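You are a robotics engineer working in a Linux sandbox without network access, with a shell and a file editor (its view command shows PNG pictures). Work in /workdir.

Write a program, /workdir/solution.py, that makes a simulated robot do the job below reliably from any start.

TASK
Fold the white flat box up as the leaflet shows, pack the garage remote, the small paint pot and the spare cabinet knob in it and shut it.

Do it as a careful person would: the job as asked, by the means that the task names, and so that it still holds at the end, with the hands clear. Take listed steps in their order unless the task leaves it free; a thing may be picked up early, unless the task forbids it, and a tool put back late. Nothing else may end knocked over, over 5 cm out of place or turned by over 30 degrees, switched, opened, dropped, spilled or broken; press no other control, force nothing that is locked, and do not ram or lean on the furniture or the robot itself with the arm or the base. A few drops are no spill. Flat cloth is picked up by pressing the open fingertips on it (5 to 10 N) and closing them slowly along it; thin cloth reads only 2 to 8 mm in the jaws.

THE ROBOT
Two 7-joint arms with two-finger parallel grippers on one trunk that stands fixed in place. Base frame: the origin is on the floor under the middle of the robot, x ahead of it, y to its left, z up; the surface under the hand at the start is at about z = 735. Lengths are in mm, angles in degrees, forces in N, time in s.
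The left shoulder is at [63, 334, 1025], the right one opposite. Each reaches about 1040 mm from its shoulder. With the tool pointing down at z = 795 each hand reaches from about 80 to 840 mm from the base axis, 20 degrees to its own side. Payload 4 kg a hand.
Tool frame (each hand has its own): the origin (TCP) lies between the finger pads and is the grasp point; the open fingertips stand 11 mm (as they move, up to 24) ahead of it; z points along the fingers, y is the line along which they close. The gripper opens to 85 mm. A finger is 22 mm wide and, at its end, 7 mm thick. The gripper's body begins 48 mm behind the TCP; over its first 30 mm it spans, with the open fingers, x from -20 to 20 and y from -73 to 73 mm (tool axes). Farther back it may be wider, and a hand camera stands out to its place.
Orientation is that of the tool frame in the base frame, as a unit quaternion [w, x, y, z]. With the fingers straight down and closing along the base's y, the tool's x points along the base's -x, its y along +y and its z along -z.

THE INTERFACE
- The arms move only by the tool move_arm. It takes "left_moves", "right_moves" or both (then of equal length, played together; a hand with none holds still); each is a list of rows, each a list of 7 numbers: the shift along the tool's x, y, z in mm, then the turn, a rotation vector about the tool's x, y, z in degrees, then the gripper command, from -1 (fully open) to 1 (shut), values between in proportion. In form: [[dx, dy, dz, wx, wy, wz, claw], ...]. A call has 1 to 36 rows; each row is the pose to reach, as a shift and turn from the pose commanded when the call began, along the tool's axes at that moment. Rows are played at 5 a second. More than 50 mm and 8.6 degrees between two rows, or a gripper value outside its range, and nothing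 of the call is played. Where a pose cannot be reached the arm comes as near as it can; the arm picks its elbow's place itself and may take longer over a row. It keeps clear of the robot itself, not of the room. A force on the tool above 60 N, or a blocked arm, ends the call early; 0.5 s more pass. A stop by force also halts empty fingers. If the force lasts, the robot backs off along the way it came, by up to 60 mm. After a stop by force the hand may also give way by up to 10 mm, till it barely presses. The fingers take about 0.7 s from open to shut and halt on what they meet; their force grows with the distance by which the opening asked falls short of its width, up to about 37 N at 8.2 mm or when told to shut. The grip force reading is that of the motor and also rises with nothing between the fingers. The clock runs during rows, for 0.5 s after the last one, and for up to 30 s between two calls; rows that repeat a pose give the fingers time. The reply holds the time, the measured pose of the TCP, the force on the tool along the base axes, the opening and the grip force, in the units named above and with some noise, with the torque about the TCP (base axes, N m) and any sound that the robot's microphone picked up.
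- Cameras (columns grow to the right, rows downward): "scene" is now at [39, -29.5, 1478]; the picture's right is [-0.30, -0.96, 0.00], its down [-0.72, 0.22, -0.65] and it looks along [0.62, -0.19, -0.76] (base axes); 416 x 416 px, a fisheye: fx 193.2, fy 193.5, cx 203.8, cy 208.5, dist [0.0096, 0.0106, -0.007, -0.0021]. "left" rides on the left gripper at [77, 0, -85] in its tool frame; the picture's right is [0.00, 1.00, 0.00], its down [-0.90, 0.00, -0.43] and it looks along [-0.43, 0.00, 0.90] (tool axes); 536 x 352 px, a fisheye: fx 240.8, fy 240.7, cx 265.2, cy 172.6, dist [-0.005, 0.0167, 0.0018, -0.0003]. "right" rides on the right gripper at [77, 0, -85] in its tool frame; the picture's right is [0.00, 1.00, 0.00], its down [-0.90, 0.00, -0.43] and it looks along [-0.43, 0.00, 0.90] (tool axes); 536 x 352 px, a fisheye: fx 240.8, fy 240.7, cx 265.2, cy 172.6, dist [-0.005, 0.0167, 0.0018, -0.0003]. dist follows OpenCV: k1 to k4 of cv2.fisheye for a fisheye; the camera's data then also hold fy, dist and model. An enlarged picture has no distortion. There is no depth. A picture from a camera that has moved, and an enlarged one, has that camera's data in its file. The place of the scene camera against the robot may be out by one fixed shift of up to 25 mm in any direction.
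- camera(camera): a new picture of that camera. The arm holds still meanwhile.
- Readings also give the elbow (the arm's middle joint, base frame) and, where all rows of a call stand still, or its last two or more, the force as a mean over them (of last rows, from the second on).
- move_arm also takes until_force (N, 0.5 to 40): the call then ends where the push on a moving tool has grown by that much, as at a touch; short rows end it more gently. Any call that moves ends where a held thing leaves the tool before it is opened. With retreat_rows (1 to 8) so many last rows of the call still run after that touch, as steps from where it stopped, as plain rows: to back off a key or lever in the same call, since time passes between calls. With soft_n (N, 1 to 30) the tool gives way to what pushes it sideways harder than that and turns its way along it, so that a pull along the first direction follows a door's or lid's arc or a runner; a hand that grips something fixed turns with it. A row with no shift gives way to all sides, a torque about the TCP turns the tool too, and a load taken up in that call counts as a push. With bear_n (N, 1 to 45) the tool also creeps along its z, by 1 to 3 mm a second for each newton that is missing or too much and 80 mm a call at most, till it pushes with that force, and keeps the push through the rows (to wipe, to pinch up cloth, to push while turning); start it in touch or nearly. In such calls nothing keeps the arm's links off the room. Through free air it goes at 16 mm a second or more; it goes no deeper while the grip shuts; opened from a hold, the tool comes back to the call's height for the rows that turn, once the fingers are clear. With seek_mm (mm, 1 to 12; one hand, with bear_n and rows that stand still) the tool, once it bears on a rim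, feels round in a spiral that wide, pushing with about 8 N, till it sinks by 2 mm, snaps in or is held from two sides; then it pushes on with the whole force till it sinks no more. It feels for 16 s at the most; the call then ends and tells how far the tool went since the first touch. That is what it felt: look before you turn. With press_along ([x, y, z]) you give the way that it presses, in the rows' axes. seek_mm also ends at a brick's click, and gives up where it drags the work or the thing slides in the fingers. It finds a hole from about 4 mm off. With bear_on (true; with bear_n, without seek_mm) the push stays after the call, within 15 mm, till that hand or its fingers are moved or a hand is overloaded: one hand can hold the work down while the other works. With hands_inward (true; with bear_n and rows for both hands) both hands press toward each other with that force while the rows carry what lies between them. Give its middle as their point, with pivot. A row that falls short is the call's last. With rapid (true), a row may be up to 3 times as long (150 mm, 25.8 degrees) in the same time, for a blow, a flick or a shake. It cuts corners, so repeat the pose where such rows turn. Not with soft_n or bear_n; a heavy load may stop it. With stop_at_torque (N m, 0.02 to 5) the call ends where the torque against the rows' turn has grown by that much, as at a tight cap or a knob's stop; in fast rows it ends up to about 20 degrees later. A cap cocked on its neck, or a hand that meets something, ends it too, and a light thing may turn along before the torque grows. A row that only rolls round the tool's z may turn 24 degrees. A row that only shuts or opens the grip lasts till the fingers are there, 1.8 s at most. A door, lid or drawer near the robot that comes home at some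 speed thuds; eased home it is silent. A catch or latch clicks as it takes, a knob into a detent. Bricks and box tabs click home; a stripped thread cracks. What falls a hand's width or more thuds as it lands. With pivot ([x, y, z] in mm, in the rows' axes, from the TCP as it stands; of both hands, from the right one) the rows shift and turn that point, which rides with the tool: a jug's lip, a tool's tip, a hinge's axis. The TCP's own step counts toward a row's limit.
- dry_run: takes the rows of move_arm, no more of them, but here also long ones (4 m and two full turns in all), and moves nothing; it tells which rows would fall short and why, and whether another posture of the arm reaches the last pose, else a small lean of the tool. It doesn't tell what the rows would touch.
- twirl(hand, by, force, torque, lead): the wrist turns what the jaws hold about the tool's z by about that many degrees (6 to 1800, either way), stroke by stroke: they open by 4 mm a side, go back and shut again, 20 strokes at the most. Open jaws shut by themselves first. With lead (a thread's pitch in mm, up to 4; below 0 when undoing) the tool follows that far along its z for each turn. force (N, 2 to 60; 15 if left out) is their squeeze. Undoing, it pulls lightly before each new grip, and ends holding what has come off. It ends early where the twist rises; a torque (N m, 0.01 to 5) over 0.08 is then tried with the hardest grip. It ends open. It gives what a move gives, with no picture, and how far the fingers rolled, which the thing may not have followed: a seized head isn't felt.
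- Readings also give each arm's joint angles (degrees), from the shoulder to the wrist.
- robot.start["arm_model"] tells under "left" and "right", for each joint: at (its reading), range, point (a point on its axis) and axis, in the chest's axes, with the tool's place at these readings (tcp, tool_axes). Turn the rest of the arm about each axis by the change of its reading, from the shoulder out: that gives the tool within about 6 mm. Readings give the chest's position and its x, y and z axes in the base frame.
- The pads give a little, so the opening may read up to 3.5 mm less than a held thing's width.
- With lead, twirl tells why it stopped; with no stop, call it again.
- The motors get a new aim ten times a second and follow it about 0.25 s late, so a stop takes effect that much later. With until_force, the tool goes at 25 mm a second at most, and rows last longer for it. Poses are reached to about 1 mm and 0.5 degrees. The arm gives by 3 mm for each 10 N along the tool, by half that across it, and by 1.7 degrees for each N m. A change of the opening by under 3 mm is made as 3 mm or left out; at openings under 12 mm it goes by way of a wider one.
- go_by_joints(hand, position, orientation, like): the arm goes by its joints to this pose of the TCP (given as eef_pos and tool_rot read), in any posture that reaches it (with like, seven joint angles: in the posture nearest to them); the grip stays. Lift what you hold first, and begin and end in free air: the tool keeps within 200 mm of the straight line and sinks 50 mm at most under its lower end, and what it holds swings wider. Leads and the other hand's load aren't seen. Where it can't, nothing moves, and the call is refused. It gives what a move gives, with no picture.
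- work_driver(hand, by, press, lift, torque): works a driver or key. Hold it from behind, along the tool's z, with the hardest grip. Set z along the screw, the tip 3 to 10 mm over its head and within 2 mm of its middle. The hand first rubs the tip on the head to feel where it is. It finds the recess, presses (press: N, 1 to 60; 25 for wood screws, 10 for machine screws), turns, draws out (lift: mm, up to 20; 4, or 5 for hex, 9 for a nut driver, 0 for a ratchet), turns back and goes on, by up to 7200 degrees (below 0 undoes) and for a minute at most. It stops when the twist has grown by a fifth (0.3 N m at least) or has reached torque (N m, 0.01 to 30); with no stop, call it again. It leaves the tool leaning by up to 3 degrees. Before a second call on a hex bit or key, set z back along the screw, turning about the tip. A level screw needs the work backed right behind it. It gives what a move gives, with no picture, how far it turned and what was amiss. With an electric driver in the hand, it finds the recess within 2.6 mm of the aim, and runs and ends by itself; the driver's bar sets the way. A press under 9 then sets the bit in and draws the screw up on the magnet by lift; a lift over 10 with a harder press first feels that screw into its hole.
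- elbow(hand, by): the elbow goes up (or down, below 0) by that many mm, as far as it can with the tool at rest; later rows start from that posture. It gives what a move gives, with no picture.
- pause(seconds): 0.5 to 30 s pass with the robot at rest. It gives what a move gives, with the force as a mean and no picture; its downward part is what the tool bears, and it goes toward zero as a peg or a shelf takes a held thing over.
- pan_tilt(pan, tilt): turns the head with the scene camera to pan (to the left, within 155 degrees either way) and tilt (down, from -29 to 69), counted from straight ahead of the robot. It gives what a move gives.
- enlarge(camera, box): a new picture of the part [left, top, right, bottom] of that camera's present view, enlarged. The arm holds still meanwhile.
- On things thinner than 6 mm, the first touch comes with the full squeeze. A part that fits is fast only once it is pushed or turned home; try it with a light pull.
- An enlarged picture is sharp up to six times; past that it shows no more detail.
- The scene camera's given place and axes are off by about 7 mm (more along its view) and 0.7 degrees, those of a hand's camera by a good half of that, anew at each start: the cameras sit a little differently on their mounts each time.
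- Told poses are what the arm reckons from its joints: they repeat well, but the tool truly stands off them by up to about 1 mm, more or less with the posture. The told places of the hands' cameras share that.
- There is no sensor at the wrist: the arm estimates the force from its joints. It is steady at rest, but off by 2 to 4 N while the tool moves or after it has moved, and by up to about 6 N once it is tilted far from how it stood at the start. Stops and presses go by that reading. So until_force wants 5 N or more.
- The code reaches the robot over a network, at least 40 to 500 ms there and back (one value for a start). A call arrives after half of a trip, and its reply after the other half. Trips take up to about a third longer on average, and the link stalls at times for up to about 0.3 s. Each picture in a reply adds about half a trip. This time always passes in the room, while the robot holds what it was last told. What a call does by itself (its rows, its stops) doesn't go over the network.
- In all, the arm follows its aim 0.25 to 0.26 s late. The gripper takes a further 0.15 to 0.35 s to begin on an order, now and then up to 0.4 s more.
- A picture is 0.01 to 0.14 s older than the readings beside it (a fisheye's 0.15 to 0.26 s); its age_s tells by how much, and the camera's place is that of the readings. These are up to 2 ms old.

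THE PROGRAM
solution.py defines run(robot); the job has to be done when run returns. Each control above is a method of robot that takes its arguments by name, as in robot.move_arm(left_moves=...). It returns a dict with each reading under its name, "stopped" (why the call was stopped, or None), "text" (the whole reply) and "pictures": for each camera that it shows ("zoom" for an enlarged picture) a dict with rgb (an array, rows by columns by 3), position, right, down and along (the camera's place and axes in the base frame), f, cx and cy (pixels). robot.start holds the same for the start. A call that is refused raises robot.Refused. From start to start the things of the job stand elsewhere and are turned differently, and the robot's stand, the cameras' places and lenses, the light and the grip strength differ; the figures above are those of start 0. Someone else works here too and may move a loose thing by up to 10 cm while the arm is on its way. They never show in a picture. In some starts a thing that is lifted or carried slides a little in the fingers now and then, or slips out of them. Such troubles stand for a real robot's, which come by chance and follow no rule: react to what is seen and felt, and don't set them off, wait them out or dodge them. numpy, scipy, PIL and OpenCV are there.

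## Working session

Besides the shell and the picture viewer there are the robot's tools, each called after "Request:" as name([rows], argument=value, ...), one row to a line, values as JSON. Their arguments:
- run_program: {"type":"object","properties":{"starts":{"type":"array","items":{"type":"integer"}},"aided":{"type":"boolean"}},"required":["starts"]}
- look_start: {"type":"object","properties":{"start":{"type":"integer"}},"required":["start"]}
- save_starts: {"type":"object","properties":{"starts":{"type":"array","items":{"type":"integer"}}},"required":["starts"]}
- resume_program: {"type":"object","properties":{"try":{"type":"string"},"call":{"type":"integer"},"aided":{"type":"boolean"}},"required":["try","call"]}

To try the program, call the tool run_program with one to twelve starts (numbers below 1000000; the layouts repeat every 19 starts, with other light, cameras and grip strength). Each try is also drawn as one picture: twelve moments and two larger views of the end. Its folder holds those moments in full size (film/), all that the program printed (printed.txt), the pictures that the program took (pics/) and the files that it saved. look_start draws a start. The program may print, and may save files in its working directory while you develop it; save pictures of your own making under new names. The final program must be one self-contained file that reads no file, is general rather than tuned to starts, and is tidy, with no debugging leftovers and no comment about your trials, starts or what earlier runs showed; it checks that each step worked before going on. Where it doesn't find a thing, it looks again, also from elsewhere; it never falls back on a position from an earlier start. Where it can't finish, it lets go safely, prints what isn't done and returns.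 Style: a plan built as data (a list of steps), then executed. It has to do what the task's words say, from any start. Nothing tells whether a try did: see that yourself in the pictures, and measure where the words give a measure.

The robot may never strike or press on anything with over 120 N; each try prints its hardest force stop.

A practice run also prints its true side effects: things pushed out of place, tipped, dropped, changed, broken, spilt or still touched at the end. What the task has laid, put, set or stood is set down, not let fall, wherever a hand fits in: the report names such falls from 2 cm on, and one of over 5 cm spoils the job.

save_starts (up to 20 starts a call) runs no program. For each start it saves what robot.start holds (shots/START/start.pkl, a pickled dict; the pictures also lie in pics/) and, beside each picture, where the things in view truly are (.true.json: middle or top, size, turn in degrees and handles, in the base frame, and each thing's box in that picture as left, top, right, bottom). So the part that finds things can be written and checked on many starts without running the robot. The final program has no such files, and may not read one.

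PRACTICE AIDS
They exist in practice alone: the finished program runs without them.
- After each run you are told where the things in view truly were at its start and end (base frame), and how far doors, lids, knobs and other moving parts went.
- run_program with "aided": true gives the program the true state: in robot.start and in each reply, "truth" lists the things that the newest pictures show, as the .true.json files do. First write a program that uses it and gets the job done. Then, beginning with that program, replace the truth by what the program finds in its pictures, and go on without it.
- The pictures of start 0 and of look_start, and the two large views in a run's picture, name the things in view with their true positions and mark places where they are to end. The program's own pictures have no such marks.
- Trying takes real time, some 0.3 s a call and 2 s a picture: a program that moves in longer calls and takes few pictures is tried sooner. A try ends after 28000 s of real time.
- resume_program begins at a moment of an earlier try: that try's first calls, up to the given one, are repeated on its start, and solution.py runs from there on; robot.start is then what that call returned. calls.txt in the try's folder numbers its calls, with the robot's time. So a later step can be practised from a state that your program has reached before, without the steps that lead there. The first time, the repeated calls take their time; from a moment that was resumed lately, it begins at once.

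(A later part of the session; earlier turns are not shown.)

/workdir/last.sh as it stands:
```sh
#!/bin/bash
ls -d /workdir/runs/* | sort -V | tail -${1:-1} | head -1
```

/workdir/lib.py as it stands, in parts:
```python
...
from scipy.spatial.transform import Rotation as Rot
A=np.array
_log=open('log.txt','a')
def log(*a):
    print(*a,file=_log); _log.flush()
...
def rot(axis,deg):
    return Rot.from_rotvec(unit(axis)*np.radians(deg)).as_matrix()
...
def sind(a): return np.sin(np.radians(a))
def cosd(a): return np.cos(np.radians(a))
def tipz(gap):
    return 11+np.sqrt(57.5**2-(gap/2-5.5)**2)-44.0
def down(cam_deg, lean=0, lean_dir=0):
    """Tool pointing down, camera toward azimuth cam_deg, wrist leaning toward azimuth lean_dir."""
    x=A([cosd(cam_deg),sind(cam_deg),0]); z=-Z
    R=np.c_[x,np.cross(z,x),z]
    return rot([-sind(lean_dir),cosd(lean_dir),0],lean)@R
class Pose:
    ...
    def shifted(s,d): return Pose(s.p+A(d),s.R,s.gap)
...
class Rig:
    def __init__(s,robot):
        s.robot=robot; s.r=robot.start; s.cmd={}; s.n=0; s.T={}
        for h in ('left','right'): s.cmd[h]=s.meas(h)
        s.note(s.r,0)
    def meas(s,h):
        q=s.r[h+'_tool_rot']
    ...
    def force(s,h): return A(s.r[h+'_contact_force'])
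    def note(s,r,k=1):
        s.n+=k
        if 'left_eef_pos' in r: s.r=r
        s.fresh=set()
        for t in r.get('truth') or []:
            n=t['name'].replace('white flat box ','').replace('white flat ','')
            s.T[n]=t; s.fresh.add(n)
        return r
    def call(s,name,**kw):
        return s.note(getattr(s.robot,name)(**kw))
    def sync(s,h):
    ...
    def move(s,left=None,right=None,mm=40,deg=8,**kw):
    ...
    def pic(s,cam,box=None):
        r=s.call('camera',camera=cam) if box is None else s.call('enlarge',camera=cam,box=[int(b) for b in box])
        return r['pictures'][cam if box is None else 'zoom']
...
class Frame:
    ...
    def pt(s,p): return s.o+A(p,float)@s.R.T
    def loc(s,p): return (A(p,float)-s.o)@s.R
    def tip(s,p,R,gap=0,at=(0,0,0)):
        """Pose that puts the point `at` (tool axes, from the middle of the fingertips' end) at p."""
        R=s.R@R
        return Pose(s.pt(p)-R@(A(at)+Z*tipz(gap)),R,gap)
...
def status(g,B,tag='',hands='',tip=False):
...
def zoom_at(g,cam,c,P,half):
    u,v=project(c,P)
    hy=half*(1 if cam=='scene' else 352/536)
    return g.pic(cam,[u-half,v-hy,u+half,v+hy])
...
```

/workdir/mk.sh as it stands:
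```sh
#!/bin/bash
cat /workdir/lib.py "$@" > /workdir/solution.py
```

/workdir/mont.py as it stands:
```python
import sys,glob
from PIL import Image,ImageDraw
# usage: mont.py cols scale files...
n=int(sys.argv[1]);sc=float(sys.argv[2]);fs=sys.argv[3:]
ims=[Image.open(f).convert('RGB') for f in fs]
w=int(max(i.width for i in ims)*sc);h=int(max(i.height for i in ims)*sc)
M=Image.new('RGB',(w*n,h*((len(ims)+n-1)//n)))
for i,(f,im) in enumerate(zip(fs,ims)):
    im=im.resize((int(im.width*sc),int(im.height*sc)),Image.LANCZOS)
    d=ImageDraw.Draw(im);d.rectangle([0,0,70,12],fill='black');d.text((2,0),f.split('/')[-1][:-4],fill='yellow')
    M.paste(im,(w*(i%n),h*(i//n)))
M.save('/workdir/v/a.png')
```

```bash
cd /workdir; D=$(./last.sh); cat $D/log.txt
```

```text
sideface x -130 tip -137.4,-0.5,0.1 F -10.1,-2.5,2.7 gap 0.0 [485.0, 127.0, 736.0]
     1:z0.0 F-10,1.4 a-0.0 | 2:z0.2 F-8,-0.7 a0.1 | 3:z1.1 F-8,-1.1 a1.2 | 4:z2.0 F-8,-1.6 a2.1 | 5:z2.5 F-8,-1.6 a2.6 | 6:z4.0 F-8,-1.8 a4.3 | 7:z4.1 F-8,-1.9 a4.5 | 8:z5.1 F-8,-2.3 a5.6 | 10:z7.4 F-8,-2.0 a7.4 | 12:z12.2 F0,-0.3 a0.2
    off 0.2
corner lean x -128 tip -136.2,-0.2,0.8 F -9.6,-0.6,-0.1 gap 0.0 [486.0, 127.0, 736.0]
     1:z0.6 F-10,-0.2 a0.2 | 2:z0.7 F-9,-2.0 a0.2 | 3:z0.9 F-9,-3.5 a0.4 | 4:z2.1 F-9,-3.4 a1.7 | 5:z3.1 F-10,-3.7 a2.9 | 6:z4.3 F-10,-3.5 a4.0 | 7:z4.4 F-10,-3.4 a4.0 | 8:z5.3 F-10,-3.4 a5.0 | 10:z7.2 F-9,-4.3 a7.3 | 12:z9.2 F-9,-4.4 a9.3 | 15:z12.1 F-9,-5.2 a12.1 | 18:z17.6 F-1,-1.0 a0.1
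    off 0.1
inner lean3 x -130 tip -134.2,-0.1,-0.2 F -6.8,-0.5,0.9 gap 85.5 [487.0, 126.0, 736.0]
     1:z-0.1 F-6,-1.5 a0.1 | 2:z-0.1 F-6,-1.8 a0.1 | 3:z0.1 F-6,-3.2 a0.3 | 4:z1.4 F-6,-3.8 a1.9 | 5:z2.5 F-6,-4.3 a3.2 | 6:z3.7 F-6,-4.3 a4.3 | 7:z3.7 F-6,-4.4 a4.4 | 8:z4.8 F-6,-4.5 a5.6 | 10:z7.0 F-6,-4.8 a7.6 | 12:z8.4 F-6,-4.9 a9.2 | 15:z13.7 F-0,-2.6 a-0.0
    off -0.0
outer lean0 x -126 tip -132.5,-0.2,-0.4 F -8.2,-2.3,3.2 gap 0.0 [488.0, 126.0, 736.0]
     1:z-0.4 F-8,1.6 a-0.0 | 2:z-0.4 F-8,-0.2 a0.0 | 3:z-0.6 F-8,-1.9 a0.1 | 4:z0.4 F-7,-1.9 a1.2 | 5:z1.5 F-7,-2.4 a2.1 | 6:z1.9 F-7,-2.5 a2.9 | 7:z3.3 F-6,-2.9 a4.1 | 8:z4.3 F-7,-3.2 a5.1 | 10:z5.9 F-7,-3.6 a6.9 | 12:z8.0 F-6,-3.9 a9.2 | 15:z10.7 F-6,-4.6 a12.3 | 18:z13.5 F-7,-4.6 a14.7
    off 0.0
```

```bash
cd /workdir
cat > e2.py <<'E'
def run(robot):
    g=Rig(robot); B=Frame(482.58,127.52,0.69)
    g.call('pan_tilt',pan=10,tilt=55)
    sc=g.pic('scene')
    RL=down(90,30,45); RR=down(180,0,180)
    g.move(left=B.tip([30,60,60],RL),right=B.tip([-146,-30,60],RR,at=(-11,0,0)))
    g.move(left=B.tip([20,30,15],RL),mm=15)
    g.move(left=B.tip([20,30,-14],RL),mm=3)
    zoom_at(g,'scene',sc,B.pt([-100,0,20]),38)
    P=lambda x,z,lean,y=-20: B.tip([x,y,z],down(90,lean,180),85,(0,-42.5,0))
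    g.move(right=P(-150,70,3)); g.move(right=P(-146,10,3),mm=20); g.move(right=P(-146,-0.2,3),mm=3)
    g.move(right=P(-128,-0.2,3),mm=3); status(g,B,'pressed','lr')
    g.move(right=[P(-128,5,3),P(-127.5,10,11),P(-127,15,19),P(-125,20,27),P(-122,25,30),P(-119,29,30)]); status(g,B,'up','lr')
    zoom_at(g,'scene',sc,B.pt([-100,0,20]),38)
    g.move(right=[P(-112,33,30)],mm=4); status(g,B,'up','r')
    g.move(right=[P(-104,36,30)],mm=4); status(g,B,'up','r')
    g.move(right=[P(-95,38,20)],mm=4); status(g,B,'up','r')
    zoom_at(g,'scene',sc,B.pt([-100,0,20]),38)
    g.move(right=[P(-115,25,10)],mm=4); status(g,B,'back','r')
    g.move(right=[P(-130,10,10)],mm=4); status(g,B,'back','r')
    g.move(right=[P(-142,4,10)],mm=4); status(g,B,'back','r')
E
./mk.sh e2.py
```

```text
(no output)
```

Request:
run_program(starts=[0], aided=true)

```text
start 0: the program ran to its end; ended at 32 s after 19 calls; force stops 0; side effects: owners box is still touched; picture: runs/009_start0/film.png
truly, at the start (base frame, mm): white flat box middle [483.0, 128.0, 736.0], turned -179.0 degrees; garage remote middle [586.0, 393.0, 743.0], turned -97.0 degrees; white flat box inside top [483.0, 126.0, 738.0], turned -179.0 degrees; small paint pot middle [445.0, -327.0, 748.0], turned 23.0 degrees; spare cabinet knob middle [460.0, 378.0, 747.0], turned -33.0 degrees; white flat box inner wall middle [480.0, 305.0, 736.0], turned to -0.0 degrees (shut 90.0, open 0.0); white flat box wall top middle [481.0, 276.0, 736.0], turned to -0.0 degrees (shut 90.0, open 0.0); white flat box front wall middle [481.0, 246.0, 736.0], turned to -0.0 degrees (shut 90.0, open 0.0); white flat box left front ear middle [594.0, 247.0, 736.0], turned to -0.0 degrees (shut 90.0, open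 0.0); white flat box right front ear middle [368.0, 244.0, 736.0], turned to -0.0 degrees (shut 90.0, open 0.0); white flat box right back ear middle [371.0, 9.0, 736.0], turned to 0.0 degrees (shut 90.0, open 0.0); white flat box right lid wing middle [383.0, -108.0, 736.0], turned to 0.0 degrees (shut 90.0, open 0.0); white flat box back wall middle [484.0, 9.0, 736.0], turned to -0.0 degrees (shut 90.0, open 0.0); white flat box lid middle [485.0, -104.0, 736.0], turned to 0.0 degrees (shut 90.0, open 0.0); white flat box right side middle [369.0, 126.0, 736.0], turned to 0.0 degrees (shut 90.0, open 0.0); white flat box lid flap middle [487.0, -212.0, 736.0], turned to 0.0 degrees (shut 90.0, open 0.0)
truly, at the end (base frame, mm): white flat box middle [488.0, 127.0, 736.0], turned -179.0 degrees; garage remote middle [586.0, 393.0, 743.0], turned -97.0 degrees; white flat box inside top [488.0, 126.0, 738.0], turned -179.0 degrees; spare cabinet knob middle [460.0, 378.0, 747.0], turned -33.0 degrees; white flat box right side middle [375.0, 125.0, 736.0], turned to 0.0 degrees (shut 90.0, open 0.0); white flat box front wall middle [485.0, 246.0, 737.0], turned to 0.0 degrees (shut 90.0, open 0.0); white flat box left side middle [601.0, 130.0, 737.0], turned to 0.0 degrees (shut 90.0, open 0.0); white flat box right back ear middle [378.0, 7.0, 737.0], turned to 0.0 degrees (shut 90.0, open 0.0); white flat box wall top middle [485.0, 275.0, 737.0], turned to -0.0 degrees (shut 90.0, open 0.0); white flat box left front ear middle [598.0, 248.0, 737.0], turned to 0.0 degrees (shut 90.0, open 0.0); white flat box right front ear middle [372.0, 242.0, 737.0], turned to 0.0 degrees (shut 90.0, open 0.0); white flat box inner wall middle [484.0, 305.0, 737.0],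 turned to -0.0 degrees (shut 90.0, open 0.0); white flat box back wall middle [491.0, 9.0, 736.0], turned to 0.0 degrees (shut 90.0, open 0.0); white flat box left back ear middle [604.0, 13.0, 737.0], turned to 0.0 degrees (shut 90.0, open 0.0); white flat box right lid wing middle [391.0, -110.0, 737.0], turned to 0.0 degrees (shut 90.0, open 0.0); white flat box lid middle [494.0, -104.0, 736.0], turned to -0.0 degrees (shut 90.0, open 0.0)
truly, parts that move: white flat box inner wall turns from 90 (shut) to 0 (open) degrees: -0 at the start, -0 to -0 on the way, -0 at the end; white flat box wall top turns from 90 (shut) to 0 (open) degrees: -0 at the start, -0 to -0 on the way, -0 at the end; white flat box front wall turns from 90 (shut) to 0 (open) degrees: -0 at the start, -0 to 0.1 on the way, 0 at the end; white flat box left front ear turns from 90 (shut) to 0 (open) degrees: -0 at the start, -0 to -0 on the way, 0 at the end; white flat box right front ear turns from 90 (shut) to 0 (open) degrees: -0 at the start, -0 to -0 on the way, 0 at the end; white flat box right back ear turns from 90 (shut) to 0 (open) degrees: 0 at the start, 0 to 0 on the way, 0 at the end; white flat box right lid wing turns from 90 (shut) to 0 (open) degrees: 0 at the start, 0 to 0 on the way, 0 at the end; white flat box back wall turns from 90 (shut) to 0 (open) degrees: -0 at the start, -0 to -0 on the way, 0 at the end
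```

```bash
cd /workdir; D=$(./last.sh); cat $D/log.txt; python3 mont.py 4 1 $D/pics/*zoom.png
```

```text
[10] pressed L:e(3.8,-0.1,20.1) F(-5.6,4.2,37.4) R:e(-7.0,-0.1,-0.4) F(-9.7,-0.6,1.4) box(486,128,736) y-179 t0
[11] up L:e(5.1,-0.2,20.5) F(-3.3,3.8,36.9) R:e(0.1,-0.3,0.1) F(-0.1,1.6,1.0) box(488,127,736) y-179 t0
[13] up R:e(0.2,-0.4,0.4) F(0.2,0.8,1.7)
[14] up R:e(-0.2,0.3,0.1) F(0.2,0.3,0.0)
[15] up R:e(-0.3,0.2,0.9) F(0.2,-0.1,1.1)
[17] back R:e(-0.5,0.4,0.3) F(-1.1,-1.2,0.5)
[18] back R:e(0.0,0.5,-0.1) F(0.4,0.6,0.8)
[19] back R:e(-0.6,0.0,0.4) F(-0.4,-0.9,0.9)
```

```bash
cd /workdir && cat > e2.py <<'E'
def run(robot):
    g=Rig(robot); B=Frame(482.58,127.52,0.69)
    g.call('pan_tilt',pan=10,tilt=55)
    sc=g.pic('scene')
    RL=down(90,30,45); RR=down(180,0,180)
    g.move(left=B.tip([30,60,60],RL),right=B.tip([-146,-30,60],RR,at=(-11,0,0)))
    g.move(left=B.tip([30,10,15],RL),mm=15)
    g.move(left=B.tip([30,10,-14],RL),mm=3)
    zoom_at(g,'scene',sc,B.pt([-100,0,20]),38)
    ang=lambda: g.T['right side']['now']
    def rep(tag,f0):
        F=(g.force('right')-f0)@B.R; a=ang()
        return f"{tag}:a{a:.0f} C{-F[0]*cosd(a)+F[2]*sind(a):.0f} P{-F[0]*sind(a)-F[2]*cosd(a):.1f}"
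    # two fingers side by side: finger 1 (+Y) lifts, finger 2 (-Y) catches
    gap=46; b=gap/2+6
    def P(x,z,yaw,roll,lean,f):
        R=rot(Z,yaw)@rot(X,roll)@down(180,lean,180)
        return B.tip([x,-15+f*b,z],R,gap,(-11,f*b,0))
    g.move(right=P(-150,70,-5,0,1,1)); g.move(right=P(-146,10,-5,0,1,1),mm=20); g.move(right=P(-146,-0.3,-5,0,1,1),mm=3); f0=g.force('right')
    g.move(right=P(-126,-0.3,-5,0,1,1),mm=3); o=[rep('press',f0)]
    g.move(right=P(-126,5,-5,3,1,1),mm=3); o+=[rep('5',f0)]
    g.move(right=P(-126,10,-5,7,3,1),mm=3); o+=[rep('10',f0)]
    g.move(right=P(-126,10,0,7,3,1),mm=3,deg=3); o+=[rep('yaw0',f0)]
    c=g.cmd['right']; p=B.loc(c.p+c.R@A([-11,-b,tipz(gap)])); log(p)
    g.move(right=P(p[0],p[2],4,7,3,-1),deg=3); o+=[rep('yaw4',f0)]
    for dx,z,lean in ((0,8,8),(1,13,14),(2,18,20),(4,23,25),(7,28,25),(11,33,25),(16,37,25),(22,40,25),(30,42,20),(38,42,10)):
        g.move(right=P(p[0]+dx,z,4,7,lean,-1),mm=3); o+=[rep(f'{z}',f0)]
        if ang()<2: break
    log(' | '.join(o)); zoom_at(g,'scene',sc,B.pt([-100,0,20]),38)
    if ang()>30: return
    g.move(right=P(-150,70,0,0,0,0))
    P=lambda x,z: B.tip([x,0,z],down(90),0,(0,7,0))
    g.move(right=P(-150,70)); g.move(right=P(-146,10),mm=20); g.move(right=P(-146,-0.4),mm=3); f0=g.force('right'); o=[]
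    for a in (0,3,6,10,14,18,22,26,30,35,40,45,50,60):
        C=17;Pp=min(7,0.3*a)
        fx=C*cosd(a)+Pp*sind(a); fz=-C*sind(a)+Pp*cosd(a)
        g.move(right=P(-86.4+7-53.6*cosd(a)+fx*0.9,-0.4+53.6*sind(a)+fz*0.5),mm=3); o+=[rep(str(a),f0)]
        if a>5 and ang()<2: break
    log(' | '.join(o))
E
./mk.sh e2.py
```

```text
(no output)
```

Request:
run_program(starts=[0], aided=true)

```text
start 0: the program ran to its end; ended at 34 s after 25 calls; force stops 0; side effects: owners box is still touched; owners box right side is still touched; picture: runs/010_start0/film.png
truly, at the start (base frame, mm): white flat box middle [483.0, 128.0, 736.0], turned -179.0 degrees; garage remote middle [586.0, 393.0, 743.0], turned -97.0 degrees; white flat box inside top [483.0, 126.0, 738.0], turned -179.0 degrees; small paint pot middle [445.0, -327.0, 748.0], turned 23.0 degrees; spare cabinet knob middle [460.0, 378.0, 747.0], turned -33.0 degrees; white flat box inner wall middle [480.0, 305.0, 736.0], turned to -0.0 degrees (shut 90.0, open 0.0); white flat box wall top middle [481.0, 276.0, 736.0], turned to -0.0 degrees (shut 90.0, open 0.0); white flat box front wall middle [481.0, 246.0, 736.0], turned to -0.0 degrees (shut 90.0, open 0.0); white flat box left front ear middle [594.0, 247.0, 736.0], turned to -0.0 degrees (shut 90.0, open 0.0); white flat box right front ear middle [368.0, 244.0, 736.0], turned to -0.0 degrees (shut 90.0, open 0.0); white flat box right back ear middle [371.0, 9.0, 736.0], turned to 0.0 degrees (shut 90.0, open 0.0); white flat box right lid wing middle [383.0, -108.0, 736.0], turned to 0.0 degrees (shut 90.0, open 0.0); white flat box back wall middle [484.0, 9.0, 736.0], turned to -0.0 degrees (shut 90.0, open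 0.0); white flat box lid middle [485.0, -104.0, 736.0], turned to 0.0 degrees (shut 90.0, open 0.0); white flat box right side middle [369.0, 126.0, 736.0], turned to 0.0 degrees (shut 90.0, open 0.0); white flat box lid flap middle [487.0, -212.0, 736.0], turned to 0.0 degrees (shut 90.0, open 0.0)
truly, at the end (base frame, mm): white flat box middle [489.0, 126.0, 736.0], turned -179.0 degrees; garage remote middle [586.0, 393.0, 743.0], turned -97.0 degrees; white flat box inside top [489.0, 125.0, 738.0], turned -179.0 degrees; small paint pot middle [445.0, -327.0, 748.0], turned 23.0 degrees; spare cabinet knob middle [460.0, 378.0, 747.0], turned -33.0 degrees; white flat box right side middle [396.0, 124.0, 763.0], turned to 77.7 degrees (shut 90.0, open 0.0); white flat box left side middle [602.0, 129.0, 737.0], turned to 0.0 degrees (shut 90.0, open 0.0); white flat box right back ear middle [399.0, 6.0, 762.0], turned to 0.0 degrees (shut 90.0, open 0.0); white flat box front wall middle [486.0, 244.0, 737.0], turned to 0.0 degrees (shut 90.0, open 0.0); white flat box left front ear middle [599.0, 247.0, 737.0], turned to 0.0 degrees (shut 90.0, open 0.0); white flat box wall top middle [485.0, 274.0, 737.0], turned to 0.0 degrees (shut 90.0, open 0.0); white flat box right front ear middle [393.0, 241.0, 762.0], turned to 0.0 degrees (shut 90.0, open 0.0); white flat box back wall middle [491.0, 8.0, 736.0], turned to 0.0 degrees (shut 90.0, open 0.0); white flat box left back ear middle [604.0, 12.0, 737.0], turned to 0.0 degrees (shut 90.0, open 0.0); white flat box inner wall middle [484.0, 304.0, 737.0], turned to -0.0 degrees (shut 90.0, open 0.0); white flat box right lid wing middle [392.0, -111.0, 737.0], turned to 0.0 degrees (shut 90.0, open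 0.0)
truly, parts that move: white flat box inner wall turns from 90 (shut) to 0 (open) degrees: -0 at the start, -0 to -0 on the way, -0 at the end; white flat box wall top turns from 90 (shut) to 0 (open) degrees: -0 at the start, -0 to -0 on the way, 0 at the end; white flat box front wall turns from 90 (shut) to 0 (open) degrees: -0 at the start, -0 to -0 on the way, 0 at the end; white flat box left front ear turns from 90 (shut) to 0 (open) degrees: -0 at the start, -0 to -0 on the way, 0 at the end; white flat box right front ear turns from 90 (shut) to 0 (open) degrees: -0 at the start, -0 to -0 on the way, 0 at the end; white flat box right back ear turns from 90 (shut) to 0 (open) degrees: 0 at the start, 0 to 0 on the way, 0 at the end; white flat box right lid wing turns from 90 (shut) to 0 (open) degrees: 0 at the start, 0 to 0 on the way, 0 at the end; white flat box back wall turns from 90 (shut) to 0 (open) degrees: -0 at the start, -0 to -0 on the way, 0 at the end
```

```bash
cd /workdir; D=$(./last.sh); cat $D/log.txt; python3 mont.py 4 1 $D/pics/*zoom.png
```

```text
[-126.          -43.5676768     2.93157808]
press:a-0 C11 P-1.2 | 5:a3 C9 P2.7 | 10:a8 C6 P5.0 | yaw0:a7 C8 P3.2 | yaw4:a7 C7 P3.6 | 8:a12 C4 P5.0 | 13:a17 C2 P7.9 | 18:a23 C1 P6.2 | 23:a29 C-2 P5.5 | 28:a35 C-3 P4.5 | 33:a42 C0 P4.5 | 37:a49 C-0 P4.3 | 40:a56 C1 P3.8 | 42:a67 C-0 P2.3 | 42:a78 C-0 P3.1
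```

```bash
cd /workdir
python3 - <<'E'
s=open('lib.py').read()
s=s.replace("        s.note(s.r,0)\n","""        s.note(s.r,0); s.hist={}; s.keep={}
        if RESUME:
            s.n=RESUME['n']; s.keep=RESUME.get('keep',{})
            for h in ('left','right'): p,R,gp=RESUME[h]; s.cmd[h]=Pose(p,A(R),gp)
    def save(s):
        s.hist[s.n]={'n':s.n,'keep':dict(s.keep),**{h:[c.p.tolist(),c.R.tolist(),c.gap] for h,c in s.cmd.items()}}
        with open('state.jsonl','a') as f: f.write(json.dumps(s.hist[s.n])+'\\n')
""")
s=s.replace("        return s.note(getattr(s.robot,name)(**kw))","        s.save()\n        return s.note(getattr(s.robot,name)(**kw))")
s=s.replace("A=np.array\n","A=np.array\nRESUME=None\n")
open('lib.py','w').write(s)
E
cat > mk.sh <<'E'
#!/bin/bash
cd /workdir
cat lib.py $1 > solution.py
if [ -n "$2" ]; then python3 - $2 $3 <<'P'
import sys,json,glob
d=glob.glob(f'runs/{sys.argv[1]}*')[0]
st=[json.loads(l) for l in open(d+'/state.jsonl')]
st=[s for s in st if s['n']==int(sys.argv[2])][-1]
open('solution.py','a').write(f'\nRESUME={st!r}\n')
P
fi
E
cat > e2.py <<'E'
def run(robot):
    g=Rig(robot); B=Frame(482.58,127.52,0.69)
    g.call('pan_tilt',pan=10,tilt=55)
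    sc=g.pic('scene')
    RL=down(90,30,45); RR=down(180,0,180)
    g.move(left=B.tip([30,60,60],RL),right=B.tip([-146,-30,60],RR,at=(-11,0,0)))
    g.move(left=B.tip([40,30,15],RL),mm=15)
    g.move(left=B.tip([40,30,-14],RL),mm=3)
    zoom_at(g,'scene',sc,B.pt([-100,0,20]),38)
    ang=lambda: g.T['right side']['now']
    def rep(tag,f0):
        F=(g.force('right')-f0)@B.R; a=ang()
        return f"{tag}:a{a:.0f} P{-F[0]*sind(a)-F[2]*cosd(a):.1f}"
    gap=46; b=gap/2+6
    def P(x,z,yaw,roll,lean,f):
        R=rot(Z,yaw)@rot(X,roll)@down(180,lean,180)
        return B.tip([x,-15+f*b,z],R,gap,(-11,f*b,0))
    g.move(right=P(-150,70,-5,0,1,1)); g.move(right=P(-146,10,-5,0,1,1),mm=20); g.move(right=P(-146,-0.3,-5,0,1,1),mm=3); f0=g.force('right')
    g.move(right=P(-126,-0.3,-5,0,1,1),mm=3); o=[rep('press',f0)]
    g.move(right=[P(-126,5,-5,3,1,1),P(-126,10,-5,7,3,1),P(-126,10,0,7,3,1),P(-126,3,4,7,3,-1)],mm=3,deg=3); o+=[rep('yaw4',f0)]
    g.move(right=[P(-126+dx,z,4,7,lean,-1) for dx,z,lean in ((0,8,8),(1,13,14),(2,18,20),(4,23,25),(7,28,25),(11,33,25),(16,37,25))],mm=5); o+=[rep('up',f0)]
    log(' | '.join(o))
    B=Frame(*g.T['box']['centre'][:2],0.69)
    gap=20;b=16
    def arc(a,r=42,lean=None):
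        lean=np.clip(75-a,-20,25) if lean is None else lean
        return P(-86.4-r*cosd(a)-1.5*sind(a),1.5+r*sind(a)-1.5*cosd(a),0,0,lean,0)
    # finger end is below the wall's top edge while the wall leans out, and on its face once it leans in
    for tgt in (60,90,110,130,150):
        r=42 if tgt<=90 else 42
        g.move(right=[arc(a) for a in range(50,tgt+1,5)],mm=6); o=[rep(f'to{tgt}',f0)]
        g.move(right=[arc(a) for a in range(tgt,29,-10)],mm=10); o+=[rep(f'released',f0)]
        g.call('pause',seconds=10); o+=[rep('10s',f0)]
        log(' | '.join(o))
    zoom_at(g,'scene',sc,B.pt([-100,0,20]),38); g.save(); log(g.n)
E
./mk.sh e2.py
```

```text
(no output)
```

Request:
run_program(starts=[0], aided=true)

```text
start 0: the program ran to its end; ended at 110 s after 28 calls; force stops 0; side effects: owners box is still touched; owners box right side is still touched; picture: runs/011_start0/film.png
truly, at the start (base frame, mm): white flat box middle [483.0, 128.0, 736.0], turned -179.0 degrees; garage remote middle [586.0, 393.0, 743.0], turned -97.0 degrees; white flat box inside top [483.0, 126.0, 738.0], turned -179.0 degrees; small paint pot middle [445.0, -327.0, 748.0], turned 23.0 degrees; spare cabinet knob middle [460.0, 378.0, 747.0], turned -33.0 degrees; white flat box inner wall middle [480.0, 305.0, 736.0], turned to -0.0 degrees (shut 90.0, open 0.0); white flat box wall top middle [481.0, 276.0, 736.0], turned to -0.0 degrees (shut 90.0, open 0.0); white flat box front wall middle [481.0, 246.0, 736.0], turned to -0.0 degrees (shut 90.0, open 0.0); white flat box left front ear middle [594.0, 247.0, 736.0], turned to -0.0 degrees (shut 90.0, open 0.0); white flat box right front ear middle [368.0, 244.0, 736.0], turned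 to -0.0 degrees (shut 90.0, open 0.0); white flat box right back ear middle [371.0, 9.0, 736.0], turned to 0.0 degrees (shut 90.0, open 0.0); white flat box right lid wing middle [383.0, -108.0, 736.0], turned to 0.0 degrees (shut 90.0, open 0.0); white flat box back wall middle [484.0, 9.0, 736.0], turned to -0.0 degrees (shut 90.0, open 0.0); white flat box lid middle [485.0, -104.0, 736.0], turned to 0.0 degrees (shut 90.0, open 0.0); white flat box right side middle [369.0, 126.0, 736.0], turned to 0.0 degrees (shut 90.0, open 0.0); white flat box lid flap middle [487.0, -212.0, 736.0], turned to 0.0 degrees (shut 90.0, open 0.0)
truly, at the end (base frame, mm): white flat box middle [493.0, 125.0, 736.0], turned -177.0 degrees; garage remote middle [586.0, 393.0, 743.0], turned -97.0 degrees; white flat box inside top [493.0, 123.0, 738.0], turned -177.0 degrees; small paint pot middle [445.0, -327.0, 748.0], turned 23.0 degrees; spare cabinet knob middle [460.0, 378.0, 747.0], turned -33.0 degrees; white flat box right side middle [381.0, 119.0, 744.0], turned to 16.4 degrees (shut 90.0, open 0.0); white flat box left side middle [606.0, 131.0, 737.0], turned to 0.0 degrees (shut 90.0, open 0.0); white flat box front wall middle [487.0, 243.0, 737.0], turned to 0.1 degrees (shut 90.0, open 0.0); white flat box left front ear middle [599.0, 248.0, 737.0], turned to 0.1 degrees (shut 90.0, open 0.0); white flat box right back ear middle [388.0, 1.0, 744.0], turned to 0.0 degrees (shut 90.0, open 0.0); white flat box wall top middle [485.0, 273.0, 737.0], turned to -0.0 degrees (shut 90.0, open 0.0); white flat box right front ear middle [375.0, 236.0, 744.0], turned to 0.0 degrees (shut 90.0, open 0.0); white flat box inner wall middle [483.0, 302.0, 737.0], turned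 to -0.0 degrees (shut 90.0, open 0.0); white flat box back wall middle [500.0, 7.0, 736.0], turned to 0.0 degrees (shut 90.0, open 0.0); white flat box left back ear middle [612.0, 14.0, 737.0], turned to 0.0 degrees (shut 90.0, open 0.0); white flat box right lid wing middle [403.0, -115.0, 737.0], turned to 0.0 degrees (shut 90.0, open 0.0)
truly, parts that move: white flat box inner wall turns from 90 (shut) to 0 (open) degrees: -0 at the start, -0 to -0 on the way, -0 at the end; white flat box wall top turns from 90 (shut) to 0 (open) degrees: -0 at the start, -0 to -0 on the way, -0 at the end; white flat box front wall turns from 90 (shut) to 0 (open) degrees: -0 at the start, -0 to 0.1 on the way, 0.1 at the end; white flat box left front ear turns from 90 (shut) to 0 (open) degrees: -0 at the start, -0 to 0.1 on the way, 0.1 at the end; white flat box right front ear turns from 90 (shut) to 0 (open) degrees: -0 at the start, -0 to -0 on the way, 0 at the end; white flat box right back ear turns from 90 (shut) to 0 (open) degrees: 0 at the start, 0 to 0 on the way, 0 at the end; white flat box right lid wing turns from 90 (shut) to 0 (open) degrees: 0 at the start, 0 to 0 on the way, 0 at the end; white flat box back wall turns from 90 (shut) to 0 (open) degrees: -0 at the start, -0 to -0 on the way, 0 at the end
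```

```bash
cd /workdir; D=$(./last.sh); cat $D/log.txt; python3 mont.py 4 1 $D/pics/*zoom.png
```

```text
press:a-0 P-3.1 | yaw4:a7 P3.4 | up:a50 P4.3
to60:a54 P5.7 | released:a28 P-0.1 | 10s:a27 P-0.1
to90:a84 P2.8 | released:a26 P-2.4 | 10s:a26 P-2.3
to110:a41 P2.2 | released:a16 P-0.8 | 10s:a16 P-0.4
to130:a29 P1.6 | released:a16 P-1.8 | 10s:a16 P-1.4
to150:a29 P3.3 | released:a16 P-1.0 | 10s:a16 P-0.4
28
```

```bash
cd /workdir && python3 - <<'E'
s=open('e2.py').read()
i=s.index('    def arc(')
s=s[:i]+'''    def arc(a,d=10,lean=None):
        lean=np.clip(75-a,-15,25) if lean is None else lean
        m=max(a,90-lean)
        return P(-86.4-53.6*cosd(a)-1.5*sind(a)+d*cosd(m),1.5+53.6*sind(a)-1.5*cosd(a)-d*sind(m),0,0,lean,0)
    a0=50
    for tgt in (60,90,110,130,150):
        g.move(right=[arc(a) for a in range(a0,tgt+1,5)],mm=6); o=[rep(f'to{tgt}',f0)]
        g.move(right=[arc(a) for a in range(tgt,max(14,tgt-81),-10)],mm=10); o+=[rep(f'released',f0)]
        g.call('pause',seconds=10); o+=[rep('10s',f0)]
        a0=max(20,tgt-70)
        log(' | '.join(o),g.T['box']['centre'])
    zoom_at(g,'scene',sc,B.pt([-100,0,20]),38); g.save(); log(g.n)
'''
open('e2.py','w').write(s)
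E
./mk.sh e2.py
```

```text
(no output)
```

Request:
run_program(starts=[0], aided=true)

```text
start 0: the program ran to its end; ended at 117 s after 28 calls; force stops 0; side effects: owners box is still touched; picture: runs/012_start0/film.png
truly, at the start (base frame, mm): white flat box middle [483.0, 128.0, 736.0], turned -179.0 degrees; garage remote middle [586.0, 393.0, 743.0], turned -97.0 degrees; white flat box inside top [483.0, 126.0, 738.0], turned -179.0 degrees; small paint pot middle [445.0, -327.0, 748.0], turned 23.0 degrees; spare cabinet knob middle [460.0, 378.0, 747.0], turned -33.0 degrees; white flat box inner wall middle [480.0, 305.0, 736.0], turned to -0.0 degrees (shut 90.0, open 0.0); white flat box wall top middle [481.0, 276.0, 736.0], turned to -0.0 degrees (shut 90.0, open 0.0); white flat box front wall middle [481.0, 246.0, 736.0], turned to -0.0 degrees (shut 90.0, open 0.0); white flat box left front ear middle [594.0, 247.0, 736.0], turned to -0.0 degrees (shut 90.0, open 0.0); white flat box right front ear middle [368.0, 244.0, 736.0], turned to -0.0 degrees (shut 90.0, open 0.0); white flat box right back ear middle [371.0, 9.0, 736.0], turned to 0.0 degrees (shut 90.0, open 0.0); white flat box right lid wing middle [383.0, -108.0, 736.0], turned to 0.0 degrees (shut 90.0, open 0.0); white flat box back wall middle [484.0, 9.0, 736.0], turned to -0.0 degrees (shut 90.0, open 0.0); white flat box lid middle [485.0, -104.0, 736.0], turned to 0.0 degrees (shut 90.0, open 0.0); white flat box right side middle [369.0, 126.0, 736.0], turned to 0.0 degrees (shut 90.0, open 0.0); white flat box lid flap middle [487.0, -212.0, 736.0], turned to 0.0 degrees (shut 90.0, open 0.0)
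truly, at the end (base frame, mm): white flat box middle [492.0, 125.0, 736.0], turned -177.0 degrees; garage remote middle [586.0, 393.0, 743.0], turned -97.0 degrees; white flat box inside top [492.0, 123.0, 738.0], turned -177.0 degrees; small paint pot middle [445.0, -327.0, 748.0], turned 23.0 degrees; spare cabinet knob middle [460.0, 378.0, 747.0], turned -33.0 degrees; white flat box right side middle [380.0, 119.0, 744.0], turned to 15.7 degrees (shut 90.0, open 0.0); white flat box left side middle [605.0, 131.0, 737.0], turned to 0.0 degrees (shut 90.0, open 0.0); white flat box front wall middle [486.0, 243.0, 737.0], turned to 0.0 degrees (shut 90.0, open 0.0); white flat box left front ear middle [599.0, 248.0, 737.0], turned to 0.0 degrees (shut 90.0, open 0.0); white flat box right back ear middle [386.0, 2.0, 744.0], turned to 0.0 degrees (shut 90.0, open 0.0); white flat box wall top middle [484.0, 273.0, 737.0], turned to -0.0 degrees (shut 90.0, open 0.0); white flat box right front ear middle [374.0, 237.0, 744.0], turned to 0.0 degrees (shut 90.0, open 0.0); white flat box inner wall middle [483.0, 302.0, 737.0], turned to -0.0 degrees (shut 90.0, open 0.0); white flat box back wall middle [498.0, 7.0, 736.0], turned to 0.0 degrees (shut 90.0, open 0.0); white flat box left back ear middle [610.0, 13.0, 737.0], turned to 0.0 degrees (shut 90.0, open 0.0); white flat box right lid wing middle [401.0, -115.0, 737.0], turned to 0.0 degrees (shut 90.0, open 0.0)
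truly, parts that move: white flat box inner wall turns from 90 (shut) to 0 (open) degrees: -0 at the start, -0 to -0 on the way, -0 at the end; white flat box wall top turns from 90 (shut) to 0 (open) degrees: -0 at the start, -0 to -0 on the way, -0 at the end; white flat box front wall turns from 90 (shut) to 0 (open) degrees: -0 at the start, -0 to -0 on the way, 0 at the end; white flat box left front ear turns from 90 (shut) to 0 (open) degrees: -0 at the start, -0 to -0 on the way, 0 at the end; white flat box right front ear turns from 90 (shut) to 0 (open) degrees: -0 at the start, -0 to -0 on the way, 0 at the end; white flat box right back ear turns from 90 (shut) to 0 (open) degrees: 0 at the start, 0 to 0 on the way, 0 at the end; white flat box right lid wing turns from 90 (shut) to 0 (open) degrees: 0 at the start, 0 to 0 on the way, 0 at the end; white flat box back wall turns from 90 (shut) to 0 (open) degrees: -0 at the start, -0 to -0 on the way, 0 at the end
```

```bash
cd /workdir; D=$(./last.sh); cat $D/log.txt; python3 mont.py 4 1 $D/pics/*zoom.png
```

```text
press:a-0 P-3.3 | yaw4:a8 P3.3 | up:a49 P4.3
to60:a51 P4.8 | released:a12 P-1.9 | 10s:a11 P-1.5 [492.0, 125.0, 736.0]
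to90:a26 P-0.1 | released:a6 P-1.5 | 10s:a6 P-0.9 [492.0, 125.0, 736.0]
to110:a16 P1.5 | released:a14 P-0.4 | 10s:a14 P0.2 [492.0, 125.0, 736.0]
to130:a16 P2.4 | released:a16 P-0.3 | 10s:a16 P-0.3 [492.0, 125.0, 736.0]
to150:a16 P3.3 | released:a16 P1.1 | 10s:a16 P1.3 [492.0, 125.0, 736.0]
28
```

```bash
cd /workdir && python3 - <<'E'
s=open('e2.py').read()
i=s.index('    a0=50')
s=s[:i]+'''    a0=60
    for tgt in (110,130,150,170):
        o=[]
        for a in range(a0,tgt+1,10):
            g.move(right=[arc(a-5,15),arc(a,15)],mm=6); o+=[rep(f'{a}',f0)]
        log(' | '.join(o),g.T['box']['centre']); o=[]
        zoom_at(g,'scene',sc,B.pt([-100,0,20]),38)
        for a in range(tgt-15,35,-15):
            g.move(right=[arc(a+7,15),arc(a,15)],mm=10); o+=[rep(f'{a}',f0)]
            if ang()>a+10: break
        g.move(right=g.cmd['right'].shifted([-25,0,0])); o+=[rep('off',f0)]
        g.call('pause',seconds=10); o+=[rep('10s',f0)]
        a0=max(40,int(ang()/10)*10)
        log('   back',' | '.join(o),g.T['box']['centre'])
    zoom_at(g,'scene',sc,B.pt([-100,0,20]),38); g.save(); log(g.n)
'''
open('e2.py','w').write(s)
E
./mk.sh e2.py
```

```text
(no output)
```

Request:
run_program(starts=[0], aided=true)

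```text
start 0: the program ran to its end; ended at 146 s after 85 calls; force stops 0; side effects: owners box is still touched; picture: runs/013_start0/film.png
truly, at the start (base frame, mm): white flat box middle [483.0, 128.0, 736.0], turned -179.0 degrees; garage remote middle [586.0, 393.0, 743.0], turned -97.0 degrees; white flat box inside top [483.0, 126.0, 738.0], turned -179.0 degrees; small paint pot middle [445.0, -327.0, 748.0], turned 23.0 degrees; spare cabinet knob middle [460.0, 378.0, 747.0], turned -33.0 degrees; white flat box inner wall middle [480.0, 305.0, 736.0], turned to -0.0 degrees (shut 90.0, open 0.0); white flat box wall top middle [481.0, 276.0, 736.0], turned to -0.0 degrees (shut 90.0, open 0.0); white flat box front wall middle [481.0, 246.0, 736.0], turned to -0.0 degrees (shut 90.0, open 0.0); white flat box left front ear middle [594.0, 247.0, 736.0], turned to -0.0 degrees (shut 90.0, open 0.0); white flat box right front ear middle [368.0, 244.0, 736.0], turned to -0.0 degrees (shut 90.0, open 0.0); white flat box right back ear middle [371.0, 9.0, 736.0], turned to 0.0 degrees (shut 90.0, open 0.0); white flat box right lid wing middle [383.0, -108.0, 736.0], turned to 0.0 degrees (shut 90.0, open 0.0); white flat box back wall middle [484.0, 9.0, 736.0], turned to -0.0 degrees (shut 90.0, open 0.0); white flat box lid middle [485.0, -104.0, 736.0], turned to 0.0 degrees (shut 90.0, open 0.0); white flat box right side middle [369.0, 126.0, 736.0], turned to 0.0 degrees (shut 90.0, open 0.0); white flat box lid flap middle [487.0, -212.0, 736.0], turned to 0.0 degrees (shut 90.0, open 0.0)
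truly, at the end (base frame, mm): white flat box middle [493.0, 124.0, 736.0], turned -176.0 degrees; garage remote middle [586.0, 393.0, 743.0], turned -97.0 degrees; white flat box inside top [493.0, 122.0, 738.0], turned -176.0 degrees; small paint pot middle [445.0, -327.0, 748.0], turned 23.0 degrees; spare cabinet knob middle [460.0, 378.0, 747.0], turned -33.0 degrees; white flat box right side middle [405.0, 119.0, 763.0], turned to 85.6 degrees (shut 90.0, open 0.0); white flat box left side middle [606.0, 131.0, 737.0], turned to 0.0 degrees (shut 90.0, open 0.0); white flat box front wall middle [486.0, 242.0, 737.0], turned to 0.0 degrees (shut 90.0, open 0.0); white flat box left front ear middle [599.0, 248.0, 737.0], turned to 0.0 degrees (shut 90.0, open 0.0); white flat box wall top middle [484.0, 272.0, 737.0], turned to -0.0 degrees (shut 90.0, open 0.0); white flat box right back ear middle [399.0, 3.0, 762.0], turned to -25.4 degrees (shut 90.0, open 0.0); white flat box right front ear middle [385.0, 232.0, 762.0], turned to -25.4 degrees (shut 90.0, open 0.0); white flat box inner wall middle [482.0, 301.0, 737.0], turned to -0.0 degrees (shut 90.0, open 0.0); white flat box back wall middle [500.0, 6.0, 736.0], turned to 0.0 degrees (shut 90.0, open 0.0); white flat box left back ear middle [613.0, 14.0, 737.0], turned to 0.0 degrees (shut 90.0, open 0.0); white flat box right lid wing middle [405.0, -117.0, 737.0], turned to 0.0 degrees (shut 90.0, open 0.0)
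truly, parts that move: white flat box inner wall turns from 90 (shut) to 0 (open) degrees: -0 at the start, -0 to -0 on the way, -0 at the end; white flat box wall top turns from 90 (shut) to 0 (open) degrees: -0 at the start, -0 to -0 on the way, -0 at the end; white flat box front wall turns from 90 (shut) to 0 (open) degrees: -0 at the start, -0 to 0.1 on the way, 0 at the end; white flat box left front ear turns from 90 (shut) to 0 (open) degrees: -0 at the start, -0 to -0 on the way, 0 at the end; white flat box right front ear turns from 90 (shut) to 0 (open) degrees: -0 at the start, -44.7 to -0 on the way, -25.4 at the end; white flat box right back ear turns from 90 (shut) to 0 (open) degrees: 0 at the start, -44.7 to 0 on the way, -25.4 at the end; white flat box right lid wing turns from 90 (shut) to 0 (open) degrees: 0 at the start, 0 to 0 on the way, 0 at the end; white flat box back wall turns from 90 (shut) to 0 (open) degrees: -0 at the start, -0 to -0 on the way, 0 at the end
```

```bash
cd /workdir; D=$(./last.sh); cat $D/log.txt; python3 mont.py 3 1 $D/pics/*zoom.png
```

```text
press:a-0 P-2.0 | yaw4:a7 P3.0 | up:a49 P4.0
60:a47 P3.4 | 70:a58 P4.1 | 80:a68 P3.4 | 90:a78 P1.5 | 100:a93 P2.1 | 110:a105 P1.2 [493.0, 124.0, 736.0]
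   back 95:a89 P0.0 | 80:a72 P1.2 | 65:a56 P0.2 | 50:a42 P-0.6 | off:a40 P0.3 | 10s:a40 P0.2 [493.0, 124.0, 736.0]
40:a40 P-1.3 | 50:a46 P0.8 | 60:a56 P0.6 | 70:a66 P0.8 | 80:a76 P1.9 | 90:a85 P0.9 | 100:a95 P1.9 | 110:a104 P2.5 | 120:a114 P2.8 | 130:a124 P1.9 [493.0, 124.0, 736.0]
   back 115:a109 P-0.9 | 100:a96 P-2.1 | 85:a81 P-1.5 | 70:a67 P-1.8 | 55:a64 P-0.9 | 40:a64 P-1.7 | off:a64 P0.1 | 10s:a64 P0.0 [493.0, 124.0, 736.0]
60:a64 P-0.9 | 70:a66 P-1.4 | 80:a76 P0.4 | 90:a86 P0.2 | 100:a97 P0.2 | 110:a105 P1.1 | 120:a115 P0.5 | 130:a124 P0.9 | 140:a134 P1.9 | 150:a138 P8.2 [493.0, 124.0, 736.0]
   back 135:a132 P-0.9 | 120:a115 P-2.1 | 105:a102 P-1.9 | 90:a86 P-2.5 | 75:a76 P-2.1 | 60:a76 P-2.4 | off:a76 P-2.5 | 10s:a76 P-2.5 [493.0, 124.0, 736.0]
70:a76 P-1.1 | 80:a76 P-0.5 | 90:a86 P-0.8 | 100:a96 P0.5 | 110:a105 P0.0 | 120:a115 P0.1 | 130:a124 P0.6 | 140:a134 P1.0 | 150:a139 P7.3 | 160:a144 P13.5 | 170:a149 P20.0 [493.0, 124.0, 736.0]
   back 155:a149 P2.9 | 140:a136 P-1.4 | 125:a120 P-0.7 | 110:a106 P-1.8 | 95:a92 P-1.3 | 80:a86 P-1.8 | 65:a86 P-2.3 | off:a86 P-1.5 | 10s:a86 P-1.6 [493.0, 124.0, 736.0]
85
```

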